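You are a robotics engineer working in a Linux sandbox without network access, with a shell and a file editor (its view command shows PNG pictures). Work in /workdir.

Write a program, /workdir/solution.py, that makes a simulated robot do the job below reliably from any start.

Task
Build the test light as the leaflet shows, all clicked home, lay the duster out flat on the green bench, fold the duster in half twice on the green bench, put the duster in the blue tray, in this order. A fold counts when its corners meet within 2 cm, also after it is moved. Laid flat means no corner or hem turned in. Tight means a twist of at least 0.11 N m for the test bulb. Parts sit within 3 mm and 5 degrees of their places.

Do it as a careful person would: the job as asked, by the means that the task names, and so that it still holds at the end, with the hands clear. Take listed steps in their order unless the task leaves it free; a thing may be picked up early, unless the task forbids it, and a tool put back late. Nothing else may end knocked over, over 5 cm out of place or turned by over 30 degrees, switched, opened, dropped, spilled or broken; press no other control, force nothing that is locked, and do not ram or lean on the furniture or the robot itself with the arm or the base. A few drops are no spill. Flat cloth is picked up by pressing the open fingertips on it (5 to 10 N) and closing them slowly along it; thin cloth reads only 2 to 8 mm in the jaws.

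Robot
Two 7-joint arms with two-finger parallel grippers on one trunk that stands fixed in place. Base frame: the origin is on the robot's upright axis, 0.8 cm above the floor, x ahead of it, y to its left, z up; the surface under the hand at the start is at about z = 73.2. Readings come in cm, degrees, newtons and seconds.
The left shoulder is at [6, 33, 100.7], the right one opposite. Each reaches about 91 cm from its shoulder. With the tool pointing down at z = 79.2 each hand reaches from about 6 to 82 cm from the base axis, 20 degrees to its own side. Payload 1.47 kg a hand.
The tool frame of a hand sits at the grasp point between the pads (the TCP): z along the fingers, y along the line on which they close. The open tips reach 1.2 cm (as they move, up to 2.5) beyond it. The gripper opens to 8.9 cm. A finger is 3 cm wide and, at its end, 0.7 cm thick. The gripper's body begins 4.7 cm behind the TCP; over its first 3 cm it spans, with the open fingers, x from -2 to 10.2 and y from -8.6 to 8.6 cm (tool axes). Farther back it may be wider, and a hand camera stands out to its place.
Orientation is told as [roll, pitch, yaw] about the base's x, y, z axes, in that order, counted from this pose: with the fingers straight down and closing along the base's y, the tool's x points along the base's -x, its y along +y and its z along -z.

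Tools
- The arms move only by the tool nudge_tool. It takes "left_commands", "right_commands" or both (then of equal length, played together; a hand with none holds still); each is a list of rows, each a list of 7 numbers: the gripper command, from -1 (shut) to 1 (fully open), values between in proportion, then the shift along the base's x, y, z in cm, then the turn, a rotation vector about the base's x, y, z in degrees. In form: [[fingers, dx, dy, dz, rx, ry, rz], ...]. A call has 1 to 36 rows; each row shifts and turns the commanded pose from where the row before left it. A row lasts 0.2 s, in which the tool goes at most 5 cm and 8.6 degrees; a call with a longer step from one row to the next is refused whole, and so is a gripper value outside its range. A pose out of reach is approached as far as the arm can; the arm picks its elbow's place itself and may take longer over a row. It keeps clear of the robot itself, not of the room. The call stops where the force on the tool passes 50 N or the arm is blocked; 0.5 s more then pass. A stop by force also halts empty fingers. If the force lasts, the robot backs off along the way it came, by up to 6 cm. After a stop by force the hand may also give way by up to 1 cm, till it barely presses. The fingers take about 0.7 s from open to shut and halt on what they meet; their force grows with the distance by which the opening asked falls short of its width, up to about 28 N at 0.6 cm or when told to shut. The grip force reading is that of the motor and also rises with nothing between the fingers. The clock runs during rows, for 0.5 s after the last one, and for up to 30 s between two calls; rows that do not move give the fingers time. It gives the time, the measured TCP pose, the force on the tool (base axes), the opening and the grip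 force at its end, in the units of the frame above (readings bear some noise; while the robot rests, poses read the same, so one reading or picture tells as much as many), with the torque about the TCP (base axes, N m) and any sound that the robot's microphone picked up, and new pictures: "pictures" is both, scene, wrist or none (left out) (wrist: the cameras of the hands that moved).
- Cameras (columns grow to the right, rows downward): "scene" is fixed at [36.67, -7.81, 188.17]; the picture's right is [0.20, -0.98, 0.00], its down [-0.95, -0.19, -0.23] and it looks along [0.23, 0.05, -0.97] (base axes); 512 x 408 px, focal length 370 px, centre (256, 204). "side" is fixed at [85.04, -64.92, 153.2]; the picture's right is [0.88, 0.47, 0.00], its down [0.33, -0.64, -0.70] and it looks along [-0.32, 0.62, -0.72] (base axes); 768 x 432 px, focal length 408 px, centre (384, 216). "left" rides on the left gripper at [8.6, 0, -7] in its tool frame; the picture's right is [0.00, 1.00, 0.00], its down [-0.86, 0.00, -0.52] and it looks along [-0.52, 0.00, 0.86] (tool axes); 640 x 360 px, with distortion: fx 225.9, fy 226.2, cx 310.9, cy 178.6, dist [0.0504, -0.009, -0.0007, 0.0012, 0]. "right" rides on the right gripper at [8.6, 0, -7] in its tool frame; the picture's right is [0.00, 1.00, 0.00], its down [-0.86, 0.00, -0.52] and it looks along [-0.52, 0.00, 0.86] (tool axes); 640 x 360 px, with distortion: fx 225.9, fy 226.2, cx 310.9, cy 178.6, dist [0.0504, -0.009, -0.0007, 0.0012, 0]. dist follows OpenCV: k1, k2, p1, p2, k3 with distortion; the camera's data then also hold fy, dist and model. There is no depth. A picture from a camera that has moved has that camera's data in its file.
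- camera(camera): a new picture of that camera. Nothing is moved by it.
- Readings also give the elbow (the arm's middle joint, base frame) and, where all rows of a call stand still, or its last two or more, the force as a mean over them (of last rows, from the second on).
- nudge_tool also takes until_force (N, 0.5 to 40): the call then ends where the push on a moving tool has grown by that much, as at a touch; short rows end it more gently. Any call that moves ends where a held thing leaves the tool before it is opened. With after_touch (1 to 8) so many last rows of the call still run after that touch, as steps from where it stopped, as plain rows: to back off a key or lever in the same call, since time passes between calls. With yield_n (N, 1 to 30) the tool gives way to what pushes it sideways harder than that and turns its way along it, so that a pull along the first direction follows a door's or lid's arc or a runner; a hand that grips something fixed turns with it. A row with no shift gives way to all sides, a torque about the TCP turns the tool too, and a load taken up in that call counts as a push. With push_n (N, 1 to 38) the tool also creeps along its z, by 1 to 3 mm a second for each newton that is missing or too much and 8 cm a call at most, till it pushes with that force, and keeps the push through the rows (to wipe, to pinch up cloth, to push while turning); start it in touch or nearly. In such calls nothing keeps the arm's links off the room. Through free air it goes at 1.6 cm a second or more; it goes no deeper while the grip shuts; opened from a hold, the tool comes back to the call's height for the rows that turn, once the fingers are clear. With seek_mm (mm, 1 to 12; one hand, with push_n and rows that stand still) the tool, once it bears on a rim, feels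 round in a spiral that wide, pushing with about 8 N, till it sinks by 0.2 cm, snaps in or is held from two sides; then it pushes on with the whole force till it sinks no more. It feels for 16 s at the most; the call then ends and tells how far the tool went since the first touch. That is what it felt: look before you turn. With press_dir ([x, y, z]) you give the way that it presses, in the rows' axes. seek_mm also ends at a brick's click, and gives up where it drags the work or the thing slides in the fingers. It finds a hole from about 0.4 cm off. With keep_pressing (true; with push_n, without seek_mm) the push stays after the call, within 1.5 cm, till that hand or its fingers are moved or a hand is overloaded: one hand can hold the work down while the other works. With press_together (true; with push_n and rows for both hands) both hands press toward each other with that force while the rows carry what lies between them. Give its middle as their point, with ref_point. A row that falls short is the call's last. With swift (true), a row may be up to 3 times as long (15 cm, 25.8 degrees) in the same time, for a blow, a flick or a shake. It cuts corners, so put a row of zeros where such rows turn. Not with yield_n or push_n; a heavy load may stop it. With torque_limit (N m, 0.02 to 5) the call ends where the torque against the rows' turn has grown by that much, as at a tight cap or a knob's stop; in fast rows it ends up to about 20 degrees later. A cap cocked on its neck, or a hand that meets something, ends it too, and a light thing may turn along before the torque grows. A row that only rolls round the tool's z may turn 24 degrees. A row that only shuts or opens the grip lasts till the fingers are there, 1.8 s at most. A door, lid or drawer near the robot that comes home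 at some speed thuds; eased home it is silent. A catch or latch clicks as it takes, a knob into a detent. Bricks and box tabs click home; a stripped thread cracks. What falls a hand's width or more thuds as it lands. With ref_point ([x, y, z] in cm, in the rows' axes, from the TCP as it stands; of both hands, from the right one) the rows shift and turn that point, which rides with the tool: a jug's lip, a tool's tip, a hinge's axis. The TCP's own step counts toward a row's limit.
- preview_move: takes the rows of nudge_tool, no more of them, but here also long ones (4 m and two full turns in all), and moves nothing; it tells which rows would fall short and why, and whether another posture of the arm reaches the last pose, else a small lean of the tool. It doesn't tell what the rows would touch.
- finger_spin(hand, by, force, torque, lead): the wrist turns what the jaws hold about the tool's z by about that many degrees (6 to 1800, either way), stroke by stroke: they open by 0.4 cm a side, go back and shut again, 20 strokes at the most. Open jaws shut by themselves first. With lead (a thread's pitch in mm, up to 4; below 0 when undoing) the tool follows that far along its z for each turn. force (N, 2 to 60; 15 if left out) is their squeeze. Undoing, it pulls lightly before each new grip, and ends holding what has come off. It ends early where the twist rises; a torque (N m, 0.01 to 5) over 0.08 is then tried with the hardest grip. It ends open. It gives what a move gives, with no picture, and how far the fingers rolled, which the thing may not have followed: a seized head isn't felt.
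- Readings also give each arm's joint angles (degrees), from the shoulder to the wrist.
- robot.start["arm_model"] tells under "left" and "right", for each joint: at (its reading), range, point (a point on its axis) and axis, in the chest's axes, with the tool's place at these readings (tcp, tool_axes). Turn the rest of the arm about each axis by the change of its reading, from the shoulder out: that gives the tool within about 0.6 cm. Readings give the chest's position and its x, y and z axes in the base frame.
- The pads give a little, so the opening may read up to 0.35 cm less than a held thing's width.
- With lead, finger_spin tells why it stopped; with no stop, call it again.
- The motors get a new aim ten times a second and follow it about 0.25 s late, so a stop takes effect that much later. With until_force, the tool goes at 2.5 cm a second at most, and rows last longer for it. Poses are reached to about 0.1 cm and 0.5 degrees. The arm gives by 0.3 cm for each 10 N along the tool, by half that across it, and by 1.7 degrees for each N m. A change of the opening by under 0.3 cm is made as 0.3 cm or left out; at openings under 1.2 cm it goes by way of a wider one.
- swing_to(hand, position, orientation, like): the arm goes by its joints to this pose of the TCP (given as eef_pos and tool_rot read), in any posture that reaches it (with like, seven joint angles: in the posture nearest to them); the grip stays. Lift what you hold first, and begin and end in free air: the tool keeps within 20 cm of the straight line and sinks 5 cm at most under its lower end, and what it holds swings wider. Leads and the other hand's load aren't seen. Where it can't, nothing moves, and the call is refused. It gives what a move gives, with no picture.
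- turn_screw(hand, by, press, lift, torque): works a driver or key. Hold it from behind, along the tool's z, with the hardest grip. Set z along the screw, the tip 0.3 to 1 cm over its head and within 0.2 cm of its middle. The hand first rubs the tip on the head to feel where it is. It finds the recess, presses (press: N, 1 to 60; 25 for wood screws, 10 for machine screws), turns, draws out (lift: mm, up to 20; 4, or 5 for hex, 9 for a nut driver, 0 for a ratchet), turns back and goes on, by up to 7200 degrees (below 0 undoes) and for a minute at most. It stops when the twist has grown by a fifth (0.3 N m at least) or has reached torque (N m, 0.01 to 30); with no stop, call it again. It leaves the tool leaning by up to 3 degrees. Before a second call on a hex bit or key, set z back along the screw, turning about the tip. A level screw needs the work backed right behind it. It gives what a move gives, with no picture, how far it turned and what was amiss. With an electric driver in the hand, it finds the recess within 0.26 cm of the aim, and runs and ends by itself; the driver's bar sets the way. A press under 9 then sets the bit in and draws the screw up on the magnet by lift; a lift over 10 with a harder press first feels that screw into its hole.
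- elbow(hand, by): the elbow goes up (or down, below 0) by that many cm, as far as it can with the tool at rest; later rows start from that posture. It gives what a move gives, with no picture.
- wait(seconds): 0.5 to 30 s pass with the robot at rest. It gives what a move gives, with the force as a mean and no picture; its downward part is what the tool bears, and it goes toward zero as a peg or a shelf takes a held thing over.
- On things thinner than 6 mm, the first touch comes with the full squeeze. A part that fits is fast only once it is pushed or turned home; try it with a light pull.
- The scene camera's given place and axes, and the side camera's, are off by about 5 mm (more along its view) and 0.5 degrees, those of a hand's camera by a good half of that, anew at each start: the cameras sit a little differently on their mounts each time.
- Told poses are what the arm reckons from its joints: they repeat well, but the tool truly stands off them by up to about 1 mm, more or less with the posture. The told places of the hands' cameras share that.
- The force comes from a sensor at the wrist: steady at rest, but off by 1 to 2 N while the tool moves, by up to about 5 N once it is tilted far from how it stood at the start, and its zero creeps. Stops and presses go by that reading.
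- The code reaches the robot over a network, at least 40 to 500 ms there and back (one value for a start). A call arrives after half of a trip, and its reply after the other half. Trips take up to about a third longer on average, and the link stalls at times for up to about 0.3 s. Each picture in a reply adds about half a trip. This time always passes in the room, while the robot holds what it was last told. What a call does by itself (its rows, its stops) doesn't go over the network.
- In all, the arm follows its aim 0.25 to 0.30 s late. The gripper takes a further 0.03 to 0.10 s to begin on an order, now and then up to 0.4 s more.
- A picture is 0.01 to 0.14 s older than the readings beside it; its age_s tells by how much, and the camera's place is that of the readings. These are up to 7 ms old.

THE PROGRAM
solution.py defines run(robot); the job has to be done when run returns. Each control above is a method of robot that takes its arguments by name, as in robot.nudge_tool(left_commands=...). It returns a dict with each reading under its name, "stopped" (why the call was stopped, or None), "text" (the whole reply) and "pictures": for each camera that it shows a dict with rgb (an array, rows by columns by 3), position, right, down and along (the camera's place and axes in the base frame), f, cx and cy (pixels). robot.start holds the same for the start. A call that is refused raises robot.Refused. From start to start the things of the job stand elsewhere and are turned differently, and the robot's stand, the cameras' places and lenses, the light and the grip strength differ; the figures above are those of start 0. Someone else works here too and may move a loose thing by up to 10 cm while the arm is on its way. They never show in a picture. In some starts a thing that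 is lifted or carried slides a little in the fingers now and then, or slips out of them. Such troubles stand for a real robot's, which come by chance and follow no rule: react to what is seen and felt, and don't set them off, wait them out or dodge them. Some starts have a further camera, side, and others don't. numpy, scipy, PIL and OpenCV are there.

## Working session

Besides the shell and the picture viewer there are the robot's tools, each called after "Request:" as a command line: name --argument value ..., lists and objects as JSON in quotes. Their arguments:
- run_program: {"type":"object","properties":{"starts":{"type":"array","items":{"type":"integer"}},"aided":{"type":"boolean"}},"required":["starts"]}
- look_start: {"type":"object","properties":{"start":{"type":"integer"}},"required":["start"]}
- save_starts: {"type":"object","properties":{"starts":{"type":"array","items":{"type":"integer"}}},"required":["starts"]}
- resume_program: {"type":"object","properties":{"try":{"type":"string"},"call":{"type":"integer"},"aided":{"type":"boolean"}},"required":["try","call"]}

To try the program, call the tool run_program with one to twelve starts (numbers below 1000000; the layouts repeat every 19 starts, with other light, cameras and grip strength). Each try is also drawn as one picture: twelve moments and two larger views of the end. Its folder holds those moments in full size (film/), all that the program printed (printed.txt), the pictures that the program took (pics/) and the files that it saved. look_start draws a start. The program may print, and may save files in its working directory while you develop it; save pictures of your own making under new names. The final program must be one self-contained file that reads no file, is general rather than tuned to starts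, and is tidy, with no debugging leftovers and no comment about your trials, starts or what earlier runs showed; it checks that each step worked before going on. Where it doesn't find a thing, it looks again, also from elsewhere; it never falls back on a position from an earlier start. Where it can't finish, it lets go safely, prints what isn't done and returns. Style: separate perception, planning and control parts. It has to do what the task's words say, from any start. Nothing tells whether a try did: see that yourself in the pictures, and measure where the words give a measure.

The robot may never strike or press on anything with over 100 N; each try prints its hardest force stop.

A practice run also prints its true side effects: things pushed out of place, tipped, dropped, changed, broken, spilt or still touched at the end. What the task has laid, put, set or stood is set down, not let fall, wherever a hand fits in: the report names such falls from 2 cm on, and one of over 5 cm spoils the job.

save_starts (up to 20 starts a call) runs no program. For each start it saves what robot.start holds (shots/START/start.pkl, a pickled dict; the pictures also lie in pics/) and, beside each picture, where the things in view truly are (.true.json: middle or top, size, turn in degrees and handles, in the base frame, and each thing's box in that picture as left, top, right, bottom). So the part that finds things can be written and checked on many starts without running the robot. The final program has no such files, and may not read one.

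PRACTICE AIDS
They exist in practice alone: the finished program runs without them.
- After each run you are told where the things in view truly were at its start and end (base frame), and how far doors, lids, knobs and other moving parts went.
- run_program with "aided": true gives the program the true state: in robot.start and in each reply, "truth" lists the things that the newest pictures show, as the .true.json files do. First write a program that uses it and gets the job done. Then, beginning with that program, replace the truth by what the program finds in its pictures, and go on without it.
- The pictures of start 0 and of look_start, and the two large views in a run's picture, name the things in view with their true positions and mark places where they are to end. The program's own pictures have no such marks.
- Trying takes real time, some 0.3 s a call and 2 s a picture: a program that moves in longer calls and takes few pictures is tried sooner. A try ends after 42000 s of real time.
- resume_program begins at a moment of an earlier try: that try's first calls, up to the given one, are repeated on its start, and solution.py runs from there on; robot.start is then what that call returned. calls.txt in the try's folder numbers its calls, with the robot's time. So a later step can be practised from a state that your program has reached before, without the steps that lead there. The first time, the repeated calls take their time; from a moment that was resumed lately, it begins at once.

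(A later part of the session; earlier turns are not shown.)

View /workdir/runs/183_start172/film.png

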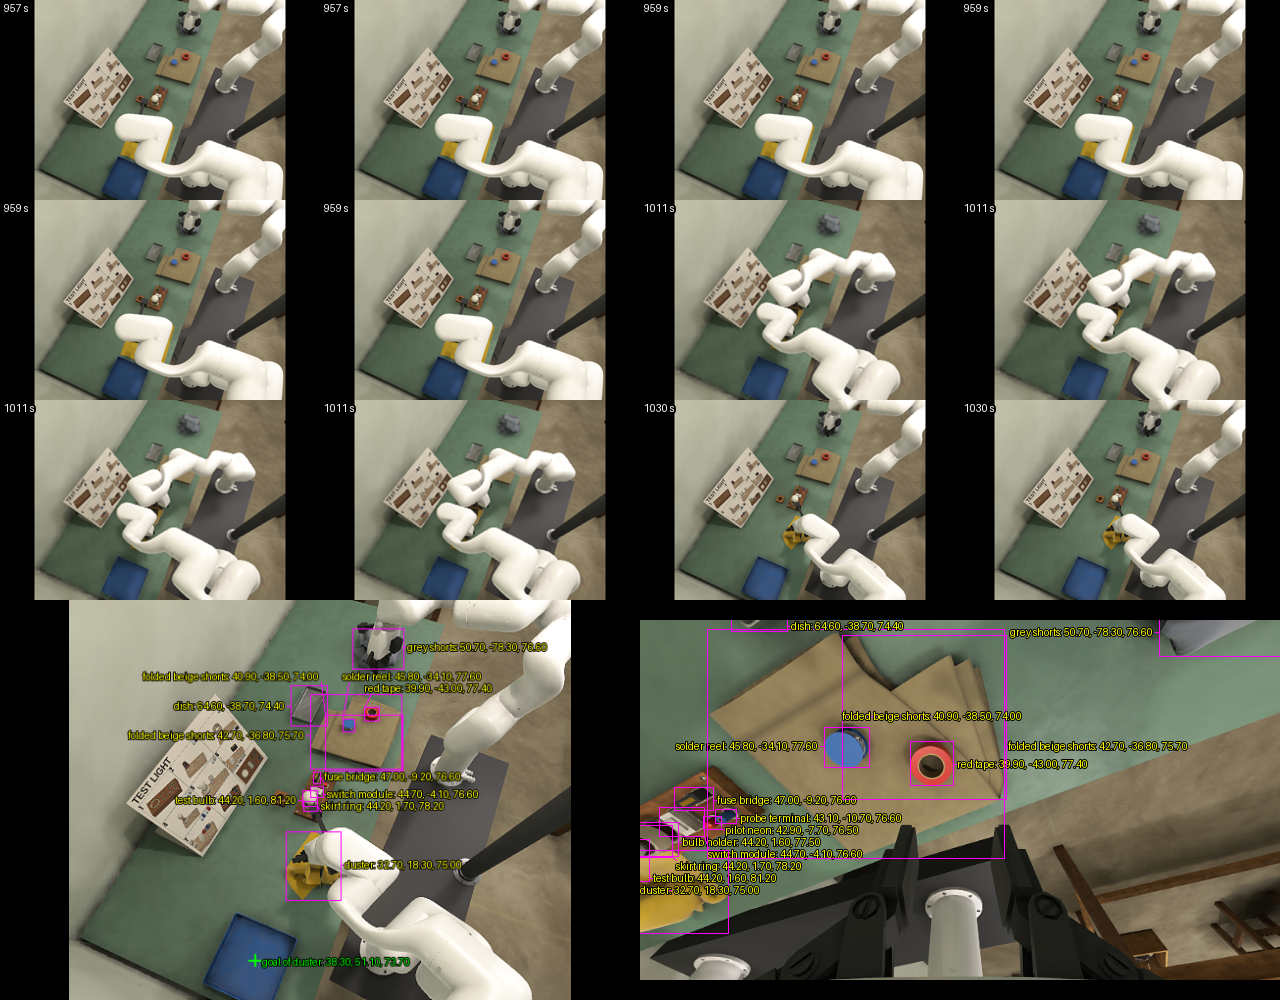

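```bash
cd /workdir && sed -n 1,30p src/10_models.py; sed -n 128,150p src/10_models.py; grep -n "def clearance" -A22 src/45_space.py
```

```text
# ======================================================================================
# Shapes of the gripper, the kit, the duster and the tray
# ======================================================================================

TIME_LIMIT = 3600  # Seconds on the robot's clock.
FULL_OPENING = 8.88
PAD_HALF_WIDTH = 1.55
ARM_STIFFNESS = 4.5e4  # N cm per radian, about the shoulder.
BOARD_SIZE = np.array([9.0, 18.0, 2.2])
RIM_TOP = 2.8
USUAL_BENCH_HEIGHT = 74
BULB_PITCH = 0.36
TIGHT_TWIST = 0.11  # N m.
DUSTER_SIDE = 27.4
FOLDED_LENGTHS = 27.3, 13.2  # The duster's least length after one and two folds.
TUG_OPENING, TURN_OPENING = 1.5, 7.5
THIN_OVERHANG, THICK_OVERHANG = 1.45, 1.75  # How far a single and a folded hem jut over the bench's edge to be scooped up.
CORNER_INSETS = 1.7, 4.5, 7  # How far from its side the flat duster is held; the less the better.
STOW_ASIDE = 3.0  # How far from the middle of its hem the folded duster is held.
GRIP_DEPTH = 2.2  # How much of the duster a scoop takes between the fingers.
GRIP_READINGS = (0.1, 0.28), (0.172, 0.33), (0.28, 0.5)  # What the jaws read on a smooth hem after no, one and two folds.
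HEM_RUN = 3.0  # How far the hands have gone when the lower hem of the hanging duster comes to rest.
PRESS_HEIGHT = 0.4  # From here the fingertips feel their way down onto the cloth.
TRAY_SIDE, TRAY_HEIGHT, TRAY_FLOOR = 20.0, 2.8, 0.4
CLUTTER_EDGE_HEIGHT, CLUTTER_HEIGHT = 3.6, 7
LEAFLET_HEIGHT, LEAFLET_SLOPE = 28, 2.5
BACK_ROW = 44  # From this far behind the bench's front edge, things may rise as the leaflet does.


def tip_reach(opening):
GLOBE = lathe(*[(GLOBE_HEIGHT + z, r) for z, r in heading(np.arange(8, 180, 20.5)) * GLOBE_RADIUS])
HOLDER = Part("bulb holder", [lathe((0, 1.9), (1.8, 1.9)), lathe((1.8, 1.65), (4, 1.65))], "brown",
              pose_of((0, 5.2, 2.2)), 3.3)
HOLDER_TOP = HOLDER.seat[2, 3] + HOLDER.size[2]
RING = Part("skirt ring", tube(1.8, 2.3, 0, 1.8), "pale", pose_of((0, 5.2, 4.0)), 1.4,
            is_marked=False, tilts=(0,), seat_floor=0.15, seat_depth=2.2)
BULB = Part("test bulb", [lathe((0, 0.6), (0.2, 1.25), (2.4, 1.25)), lathe((2.4, 1.3), (4.6, 2.03)), GLOBE], "pale",
            pose_of((0, 5.2, 4.75)), GLOBE_HEIGHT, is_marked=False, tilts=(0, 80), seat_depth=1.45)
SWITCH = Part("switch", [slab(4, 2.2, 0, 2.0), slab(2.4, 1.3, 2.0, 2.3)], "pale",
              pose_of((0, -0.5, 2.2)), 1.7, is_round=False)
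FUSE = Part("fuse bridge", [slab(3.6, 1.4, 0, 2.15)], "black",
            pose_of((2, -5.8, 2.2), turn(UP * 90)), 1.7, is_round=False)
PROBE = Part("probe terminal", [lathe((0, 0.7), (2.2, 0.7))], "blue", pose_of((-2, -7, 2.2)), 1.7)
NEON = Part("pilot neon", [lathe((0, 0.7), (1.55, 0.7), (1.88, 0.5), (2.06, 0.1))], "red",
            pose_of((-2, -4, 2.2)), 1.3, is_marked=False, tilts=(0, 90))
KIT = (HOLDER, RING, BULB, SWITCH, FUSE, PROBE, NEON)
BOARD = slab(*BOARD_SIZE[:2], 0, BOARD_SIZE[2])
STAND = skin([box((0, -14, -31), (9.7, 14, -26.7)), slab(12, 12, -26.7, 6)], 1.5)  # An arm's foot, from its shoulder.
OTHER_ARM = np.concatenate([STAND, skin([lathe((-16, 10.5), (14, 10.5))], 1.5)])
GRIPPER_SKIN = skin([box(*corners) * [1, side, 1] for corners in gripper_boxes(0) for side in (1, -1)], 1)
TRAY = slab(TRAY_SIDE, TRAY_SIDE, 0, TRAY_HEIGHT)
TRAY_SKIN = skin(fence(TRAY_SIDE - 1, TRAY_SIDE - 1, 0.5, 0, TRAY_HEIGHT), 0.6)

14:    def clearance(self, poses, opening, load=None):
15-        """Distance of the gripper and its load (points in the tool frame) from the obstacles, up to 3 cm."""
16-        boxes = gripper_boxes(opening).astype(np.float32)
17-        middles, halves = boxes.mean(1)[:, None], np.diff(boxes, axis=1) / 2
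18-        bulk = np.concatenate([box(*corners) * [1, side, 1] for corners in boxes[2:] for side in (1, -1)])
19-        gaps = []
20-        for pose in poses:
21-            outline = apply(pose, bulk)
22-            gap = min(3.0, 3 * (outline[:, 2].min() - self.floor), self.wall - 1 - outline[:, 1].max())
23-            local = (self.points - pose[:3, 3].astype(np.float32)) @ pose[:3, :3].astype(np.float32)
24-            local[:, 1] = np.abs(local[:, 1])
25-            local = local[(local[:, 2] < 5.5) & (local[:, 1] < 11.5) & (np.abs(local[:, 0] - 3) < 12)]
26-            beyond = np.abs(local - middles) - halves
27-            gap = (length(np.maximum(beyond, 0)) + np.minimum(beyond.max(-1), 0)).min(initial=gap)
28-            if load is not None:
29-                carried = apply(pose, load)
30-                gap = min(gap, carried[:, 2].min(), self.tree.query(carried, distance_upper_bound=3)[0].min())
31-            gaps.append(gap)
32-        return np.array(gaps)
33-
34-    def elbow_room(self, hand, joints):
35-        """How far the arm's middle joints keep from the wall."""
36-        return self.wall - apply(inverse(hand.frame), hand.arm.chain(joints)[1][:, 2:6])[..., 1].max(1)
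```

```bash
cd /workdir && python - <<'E'
import sys; sys.path.insert(0,'dev')
from ed import *
sub('55',"clearance([right], 0)[0] > 0.3","clearance([right], 0)[0] > 0.5")
block('55',"        starts = [(5 * (inset","            for pair in itertools.islice(filter(keep_apart",
'''        grips = [(5 * (inset - CORNER_INSETS[0]), y, width / 2 - inset, width / 2 - CORNER_INSETS[0])
                 for inset in CORNER_INSETS for y in np.linspace(*limits, 3)]
        for cost, y, left, right in [*grips, (28, limits[0] - 15.5, CAMERA_ROOM, CAMERA_ROOM)]:
            if any(carry and carry.cost < cost + 5 for carry in carries):
                break
            start = self.edge - overhang, y
            pairs = itertools.product(self.scoops(self.hands[0], start, left), self.scoops(self.hands[1], start, -right))
''')
sub('10',"STOW_ASIDE =","CAMERA_ROOM = 12.1  # Half the distance between two hands whose cameras face each other.\nSTOW_ASIDE =")
E
./build.sh dev/trace.py dev/x1.py dev/v.py; diff /tmp/src_180/55_fold.py src/55_fold.py; python - <<'E'
import sys; sys.path.insert(0,'dev')
from st import *
c,S=state('182_start172/c18')
P=FoldPlanner(S,c.hands)
for w in (26.5,27.0,27.8):
  for o in (1.45,):
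    t=time.time(); k=P.first_fold(w,o); print(w,o,ds(k), k and k.start, round(time.time()-t))
E
```

```text
232c232,235
<         """Both hands let the duster hang from its near corners, lay its lower half down and bring their hem back over it."""
---
>         """Both hands let the duster hang from its near corners, lay its lower half down and bring their hem back over it.
> 
>         Where an arm's stand leaves no other way, they take the hem so far to the right that the duster brushes the board.
>         """
241,242c244,246
<         for inset, y in itertools.product(CORNER_INSETS, np.linspace(*limits, 3)):
<             start, cost = (self.edge - overhang, y), 5 * (inset - CORNER_INSETS[0])
---
>         grips = [(5 * (inset - CORNER_INSETS[0]), y, width / 2 - inset, width / 2 - CORNER_INSETS[0])
>                  for inset in CORNER_INSETS for y in np.linspace(*limits, 3)]
>         for cost, y, left, right in [*grips, (28, limits[0] - 15.5, CAMERA_ROOM, CAMERA_ROOM)]:
245,246c249,250
<             pairs = itertools.product(self.scoops(self.hands[0], start, width / 2 - inset),
<                                       self.scoops(self.hands[1], start, CORNER_INSETS[0] - width / 2))
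---
>             start = self.edge - overhang, y
>             pairs = itertools.product(self.scoops(self.hands[0], start, left), self.scoops(self.hands[1], start, -right))
26.5 1.45 l-0,0/25,10>30 r+0,0/25,10>24 -7,27 w-180 c37 [-23.95   7.55   0.  ] 5
27.0 1.45 l-0,0/25,10>30 r+0,0/25,10>24 -7,27 w-180 c37 [-23.95   7.8    0.  ] 5
27.8 1.45 l-0,0/25,0>30 r+0,0/25,10>24 -7,27 w-180 c38 [-23.95   8.2    0.  ] 6
```

Request:
resume_program --try "173_start172" --call 576 --aided true

```text
start 172: the program ran to its end; ended at 1353 s after 219 calls; force stops 1, the hardest at 77 N; side effects: none; picture: runs/184_start172/film.png
truly, at the start (base frame, cm): skirt ring middle [29.2, 4.3, 74.2], turned 155.0 degrees; bulb holder middle [36.5, -14.9, 75.3], turned 42.0 degrees; test bulb middle [60.8, -0.6, 75.2], turned -124.0 degrees; switch module middle [34.4, -6.9, 74.4], turned -50.0 degrees; fuse bridge middle [59.7, -20.1, 74.0], turned -92.0 degrees; pilot neon middle [48.5, 9.2, 74.0], turned 148.0 degrees; probe terminal middle [67.1, -17.6, 74.0], turned -98.0 degrees; duster middle [38.2, 28.9, 74.9], its own corners [[30.1, 32.9, 73.3], [34.1, 25.7, 73.4], [40.7, 24.1, 76.8], [46.3, 36.4, 73.5]], 31% lying open; green bench top [58.4, -21.1, 73.3], turned -86.0 degrees; blue tray top [38.3, 51.1, 73.7], turned -86.0 degrees; solder reel middle [45.8, -34.1, 77.6], turned -86.0 degrees; blue tray middle [38.3, 51.1, 74.7], turned -86.0 degrees; folded beige shorts middle [42.7, -36.8, 75.7], turned -85.0 degrees; folded beige shorts middle [40.9, -38.5, 74.0], turned -87.0 degrees; red tape middle [39.9, -43.0, 77.4], turned -86.0 degrees; leaflet middle [77.3, 10.6, 86.5], turned -91.0 degrees
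truly, at the end (base frame, cm): skirt ring middle [44.2, 1.7, 78.2], turned -115.0 degrees; bulb holder middle [44.2, 1.6, 77.5], turned 132.0 degrees; test bulb middle [44.2, 1.6, 81.2], turned 111.0 degrees; switch module middle [44.7, -4.1, 76.6], turned 94.0 degrees; fuse bridge middle [47.0, -9.2, 76.6], turned 94.0 degrees; pilot neon middle [42.9, -7.7, 76.5], turned -85.0 degrees; probe terminal middle [43.1, -10.7, 76.6], turned 125.0 degrees; duster middle [42.7, 12.5, 74.0], its own corners [[48.2, 5.8, 74.7], [61.2, 10.5, 73.5], [43.6, 30.8, 73.4], [23.9, 11.4, 73.3]], 79% lying open; green bench top [58.4, -21.1, 73.3], turned -86.0 degrees; blue tray top [38.4, 51.2, 73.7], turned -86.0 degrees; leaflet middle [77.3, 10.6, 86.5], turned -91.0 degrees; red tape middle [39.9, -43.0, 77.4], turned -86.0 degrees; solder reel middle [45.8, -34.1, 77.6], turned -86.0 degrees; folded beige shorts middle [42.7, -36.8, 75.7], turned -85.0 degrees; folded beige shorts middle [40.9, -38.5, 74.0], turned -87.0 degrees; dish middle [64.6, -38.7, 74.4], turned -86.0 degrees
The duster: its hem wasn't caught well; looking again.
The duster: its hem wasn't caught well; looking again.
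The duster: stopped in row 2 (left hand): the force on the tool passed its limit at 77 N (the readings are from after the stop); the commanded pose is now the measured one; looking again.
The duster: its hem wasn't caught well; looking again.
```

```bash
cd /workdir && cut -c1-200 runs/184_start172/log.txt | head -60; ls runs/184_start172
```

```text
  15 folder #12 [-1.5  26.76] [-2.49 54.52] [-22.5 -60. ] [48.5 68. ]
  22 look 172 #18 f0 0.96 v6 1 a0.98 [-5.3 29.2] 
  49   at edge #26 [-25.2  21.5  -1.6] [-24.   -5.7  -0.2] 0.5 5.8
  54   plan l-0:0/25:10>30 r+0:0/25:10>24 w-180 c38
  65   scoop #30 l 0.95 0.17 y20 z 5.0
  74 PRINT #32 The duster: its hem wasn't caught well; looking again.
  83 look 172 #39 f0 0.69 v9 0 a0.63 [-13.1  11.7] 
 106 look 172 #51 f0 0.82 v11 0 a0.82 [ 2.1 27.8] 
 123 look 172 #60 f0 0.86 v12 0 a0.87 [-4.5 24.7] 
 141 look 172 #69 f0 0.93 v13 0 a0.94 [ 1.5 22.1] 
 163 look 172 #81 f0 0.99 v15 1 a0.99 [-4.7 28.2] 
 196   at edge #89 [-24.   21.7   0.3] [-23.9  -5.8  -0.4] 8.5 4.0
 201   plan l-0:0/25:10>30 r+0:0/25:10>24 w-180 c37
 211   scoop #93 l 0.0 0.17 y20 z 3.7
 219 PRINT #95 The duster: its hem wasn't caught well; looking again.
 227 look 172 #102 f0 0.73 v18 0 a0.68 [-12.6  10.9] 
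 251 look 172 #114 f0 0.80 v20 0 a0.81 [ 1.6 28.3] 
 269 look 172 #123 f0 0.84 v21 0 a0.84 [-4.6 24.9] 
 301 look 172 #135 f0 0.96 v23 0 a0.96 [-3.1 25.8] 
 321 look 172 #147 f0 0.93 v25 0 a0.95 [-6.1 27. ] 
 341 look 172 #159 f0 0.98 v27 1 a0.99 [ 0.7 29.8] 
 359    # 166 nudge_tool STOPPED stopped in row 2 (left hand): the force on the tool passed its limit at 77 N (the readings are from after the stop); the commanded pose is now the measured one
 359 PRINT #166 The duster: stopped in row 2 (left hand): the force on the tool passed its limit at 77 N (the readings are from after the stop); the commanded pose is now the measured one; looking aga
 371 look 172 #177 f0 0.98 v30 1 a0.99 [ 0.8 29.8] 
 403   at edge #185 [-24.3  21.    0.4] [-23.9  -5.6  -0.7] 2.2 4.7
 411   plan l-0:0/25:10>30 r+0:0/25:10>24 w-180 c37
 421   scoop #189 l 0.0 0.0 y20 z 1.8
 425 PRINT #191 The duster: its hem wasn't caught well; looking again.
 432 look 172 #198 f0 0.72 v33 0 a0.66 [-12.   10.3] 
 459 look 172 #210 f0 0.65 v35 0 a0.65 [-11.3  17.8] 
 503 EXC TimeoutError('watchdog') [('look', 2256), ('look', 1858), ('travel', 1703), ('follow', 1716), ('swing', 1684), ('_logged', 2445)]
c102.state
c114.state
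c123.state
c135.state
c147.state
c159.state
c177.state
c18.state
c198.state
c210.state
c39.state
c51.state
c60.state
c69.state
c81.state
calls.txt
film
film.png
log.txt
pics
printed.txt
shot030_scoop.png
shot093_scoop.png
shot189_scoop.png
solution.py
top00.png
top01.png
top02.png
top03.png
top04.png
top05.png
top06.png
top07.png
top08.png
top09.png
top10.png
top11.png
top12.png
top13.png
top14.png
v
```

```bash
cd /workdir/runs/184_start172 && python -c "
import cv2,numpy as np
cv2.imwrite('/workdir/m.png',cv2.resize(np.vstack([cv2.imread(f) for f in ['shot030_scoop.png','shot093_scoop.png','shot189_scoop.png']]),None,fx=1.5,fy=1.5))"; grep -n "def slide" -A32 /workdir/src/60_hand.py; sed -n 160,170p calls.txt
```

```text
89:    def slide(self, stations):
90-        """Comes down to the first station, and slides through the others under a light push."""
91-        self.move(stations[0], step=2.5)
92-        force_error = np.clip(max(hand.read("wrist_force")[2] for hand in self.hands), 0, 5)
93-        path = [stations[0]] * 6 + [poses for start, end in zip(stations, stations[1:]) for poses in self.leg(start, end, 2)]
94-        self.follow(path, [None] * len(path), push=4.5 + force_error)
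95-
96-    def fingers(self, *openings, **options):
97-        """Drives the fingers through the openings, a row each."""
98-        return self.play([[hand.row(np.eye(4), np.eye(4), opening) for hand in self.hands] for opening in openings], **options)
99-
100-
101-class Hand:
102-    """Moves one hand and takes pictures with its camera, all in the work frame."""
103-
104-    def __init__(self, link, side):
105-        self.link, self.side = link, side
106-        self.arm = Arm(link.robot.start, side)
107-        self.frame = np.eye(4)
108-        self.asked = FULL_OPENING
109-        self.told_mount = inverse(self.pose) @ View.told_pose(link.robot.start["pictures"][side])
110-        self.mount = self.told_mount
111-        self.commanded, self.is_calibrated, self.setbacks = None, False, []
112-        self.force_zero = self.torque_zero = np.zeros(3)
113-
114-    def read(self, name):
115-        return np.array(self.link.reading[f"{self.side}_{name}"])
116-
117-    @property
118-    def pose(self):
119-        rotation = Rotation.from_euler("xyz", self.read("tool_rot"), degrees=True).as_matrix() @ TOOL_DOWN
120-        return inverse(self.frame) @ pose_of(self.read("eef_pos"), rotation)
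121-
160 250.2 s swing_to
161 251.6 s nudge_tool
162 252.6 s wait
163 256.3 s nudge_tool
164 257.9 s nudge_tool
165 259.1 s nudge_tool
166 260.3 s nudge_tool
167 262.1 s swing_to
168 263.9 s nudge_tool
169 265.0 s wait
170 265.1 s camera
```

View /workdir/m.png

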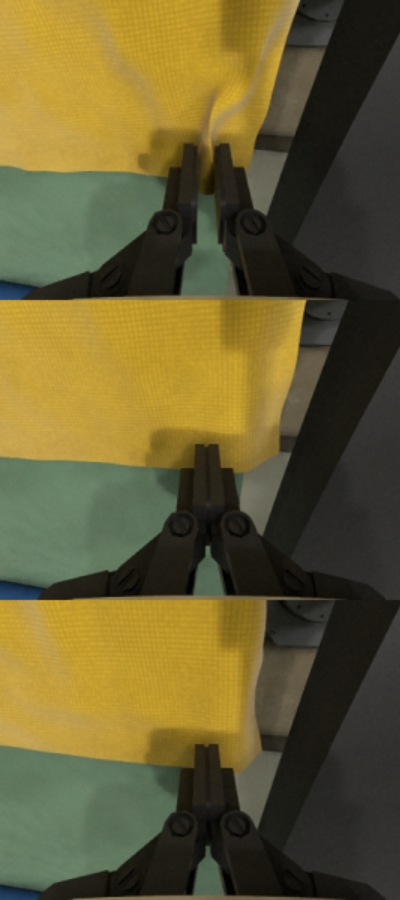

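```bash
cd /workdir/runs/184_start172 && sed -n 733,746p calls.txt; grep -n "def travel" -A45 /workdir/src/60_hand.py; ls v | head -3; ls film
```

```text
733 1222.3 s swing_to
734 1223.9 s nudge_tool
735 1225.0 s wait
736 1225.1 s camera
737 1227.2 s swing_to
738 1228.3 s wait
739 1228.3 s camera
740 1237.7 s swing_to
741 1239.3 s nudge_tool
742 1241.8 s swing_to
743 1243.6 s nudge_tool
744 1244.7 s wait
745 1244.8 s camera
746 1245.9 s nudge_tool
196:    def travel(self, space, goal, opening=None, load=None):
197-        """Goes to the goal by a way that is clear of the obstacles, and arrives with that opening."""
198-        with self.venturing(goal, (NoWay, Refusal)):
199-            try:
200-                self.follow(space, space.route(self, goal, opening or self.opening, load, direct=True), load)
201-            except (NoWay, Refusal):
202-                self.raise_elbow(drift=45)
203-                self.follow(space, space.route(self, goal, opening or self.opening, load, direct=False), load)
204-        if not np.allclose(self.aim, goal) or opening not in (None, self.asked):
205-            self.move(goal, opening=opening, step=2.5)
206-
207-    def follow(self, space, stops, load):
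208-        """Goes up to the first stop and swings on to the others, or goes there straight if the swing is refused."""
209-        if not np.allclose(stops[0][0], self.aim):
210-            self.move(stops[0][0], step=3)
211-        for pose, posture in stops[1:]:
212-            try:
213-                self.swing(pose, posture)
214-            except Refusal:
215-                straight = self.arm.follow(self.read("joint angles"), self.frame @ np.array(self.way(self.aim, pose, 2)))
216-                if not space.passable(self, straight, self.opening, 1.2, load):
217-                    raise
218-                self.move(pose)
219-                if length((self.pose - pose)[:3, 3]) > 1:
220-                    raise
221-
222-    def drag(self, space, poses, opening):
223-        """Comes down on cloth from the first pose, slides it through the next ones, and goes up to the last."""
224-        if poses is None:
225-            raise NoWay("there is no room to drag it")
226-        self.travel(space, poses[0], opening)
227-        Team(self).slide(poses[1:-1, None])
228-        self.move(raised(self.pose, 2), poses[-1], step=3)
229-
230-    def raise_elbow(self, drift=15):
231-        """Brings the arm back to its usual posture if it has drifted from it by that angle."""
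232-        if abs(self.read("joint angles")[2]) > drift:
233-            self.link.call("elbow", hand=self.side, by=20)
234-
235-    def rest(self):
236-        """Lets the arm settle in free air, and takes the force felt there as zero."""
237-        self.link.call("wait", seconds=0.5)
238-        self.force_zero, self.torque_zero = self.read("wrist_force"), self.read("ft_torque")
239-
240-    @property
241-    def force(self):
000_init.pkl
001_init.pkl
002_init.pkl
00_957s.png
01_959s.png
02_959s.png
03_1012s.png
04_1068s.png
05_1126s.png
06_1126s.png
07_1185s.png
08_1248s.png
09_1314s.png
10_1314s.png
11_1353s.png
```

```bash
cd /workdir && cp /tmp/src_180/55_fold.py src/55_fold.py && sed -i '/^CAMERA_ROOM/d' src/10_models.py && diff -r /tmp/src_180 src; ./build.sh && awk 'length>130' src/*.py; wc -l solution.py; python -c "import ast;ast.parse(open('solution.py').read())"; rm -rf /tmp/src_185; cp -r src /tmp/src_185; python -c "
print([(k,k%19) for k in (200,201,202,203,204,207,209,210,211,212,213,214)])"
```

```text
diff -r /tmp/src_180/10_models.py src/10_models.py
5c5
< TIME_LIMIT = 2700  # Seconds on the robot's clock.
---
> TIME_LIMIT = 3600  # Seconds on the robot's clock.
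diff -r /tmp/src_180/30_cloth.py src/30_cloth.py
73c73,76
<     """Whether the duster has the shape that the folds give it; each is the direction in which its crease lies."""
---
>     """Whether the duster has the shape that the folds give it; each is the direction in which its crease lies.
> 
>     It may be narrower than that, since a pleat along a crease doesn't part the corners.
>     """
75c78
<     if abs(duster.area / sizes.prod() - 1) > 0.2:
---
>     if not 0.7 < duster.area / sizes.prod() < 1.2:
78c81
<     return np.median(excess, 1).min() > -2 and excess.max() < 2
---
>     return np.median(excess, 1).min() > -4 and excess.max() < 2
2418 solution.py
[(200, 10), (201, 11), (202, 12), (203, 13), (204, 14), (207, 17), (209, 0), (210, 1), (211, 2), (212, 3), (213, 4), (214, 5)]
```

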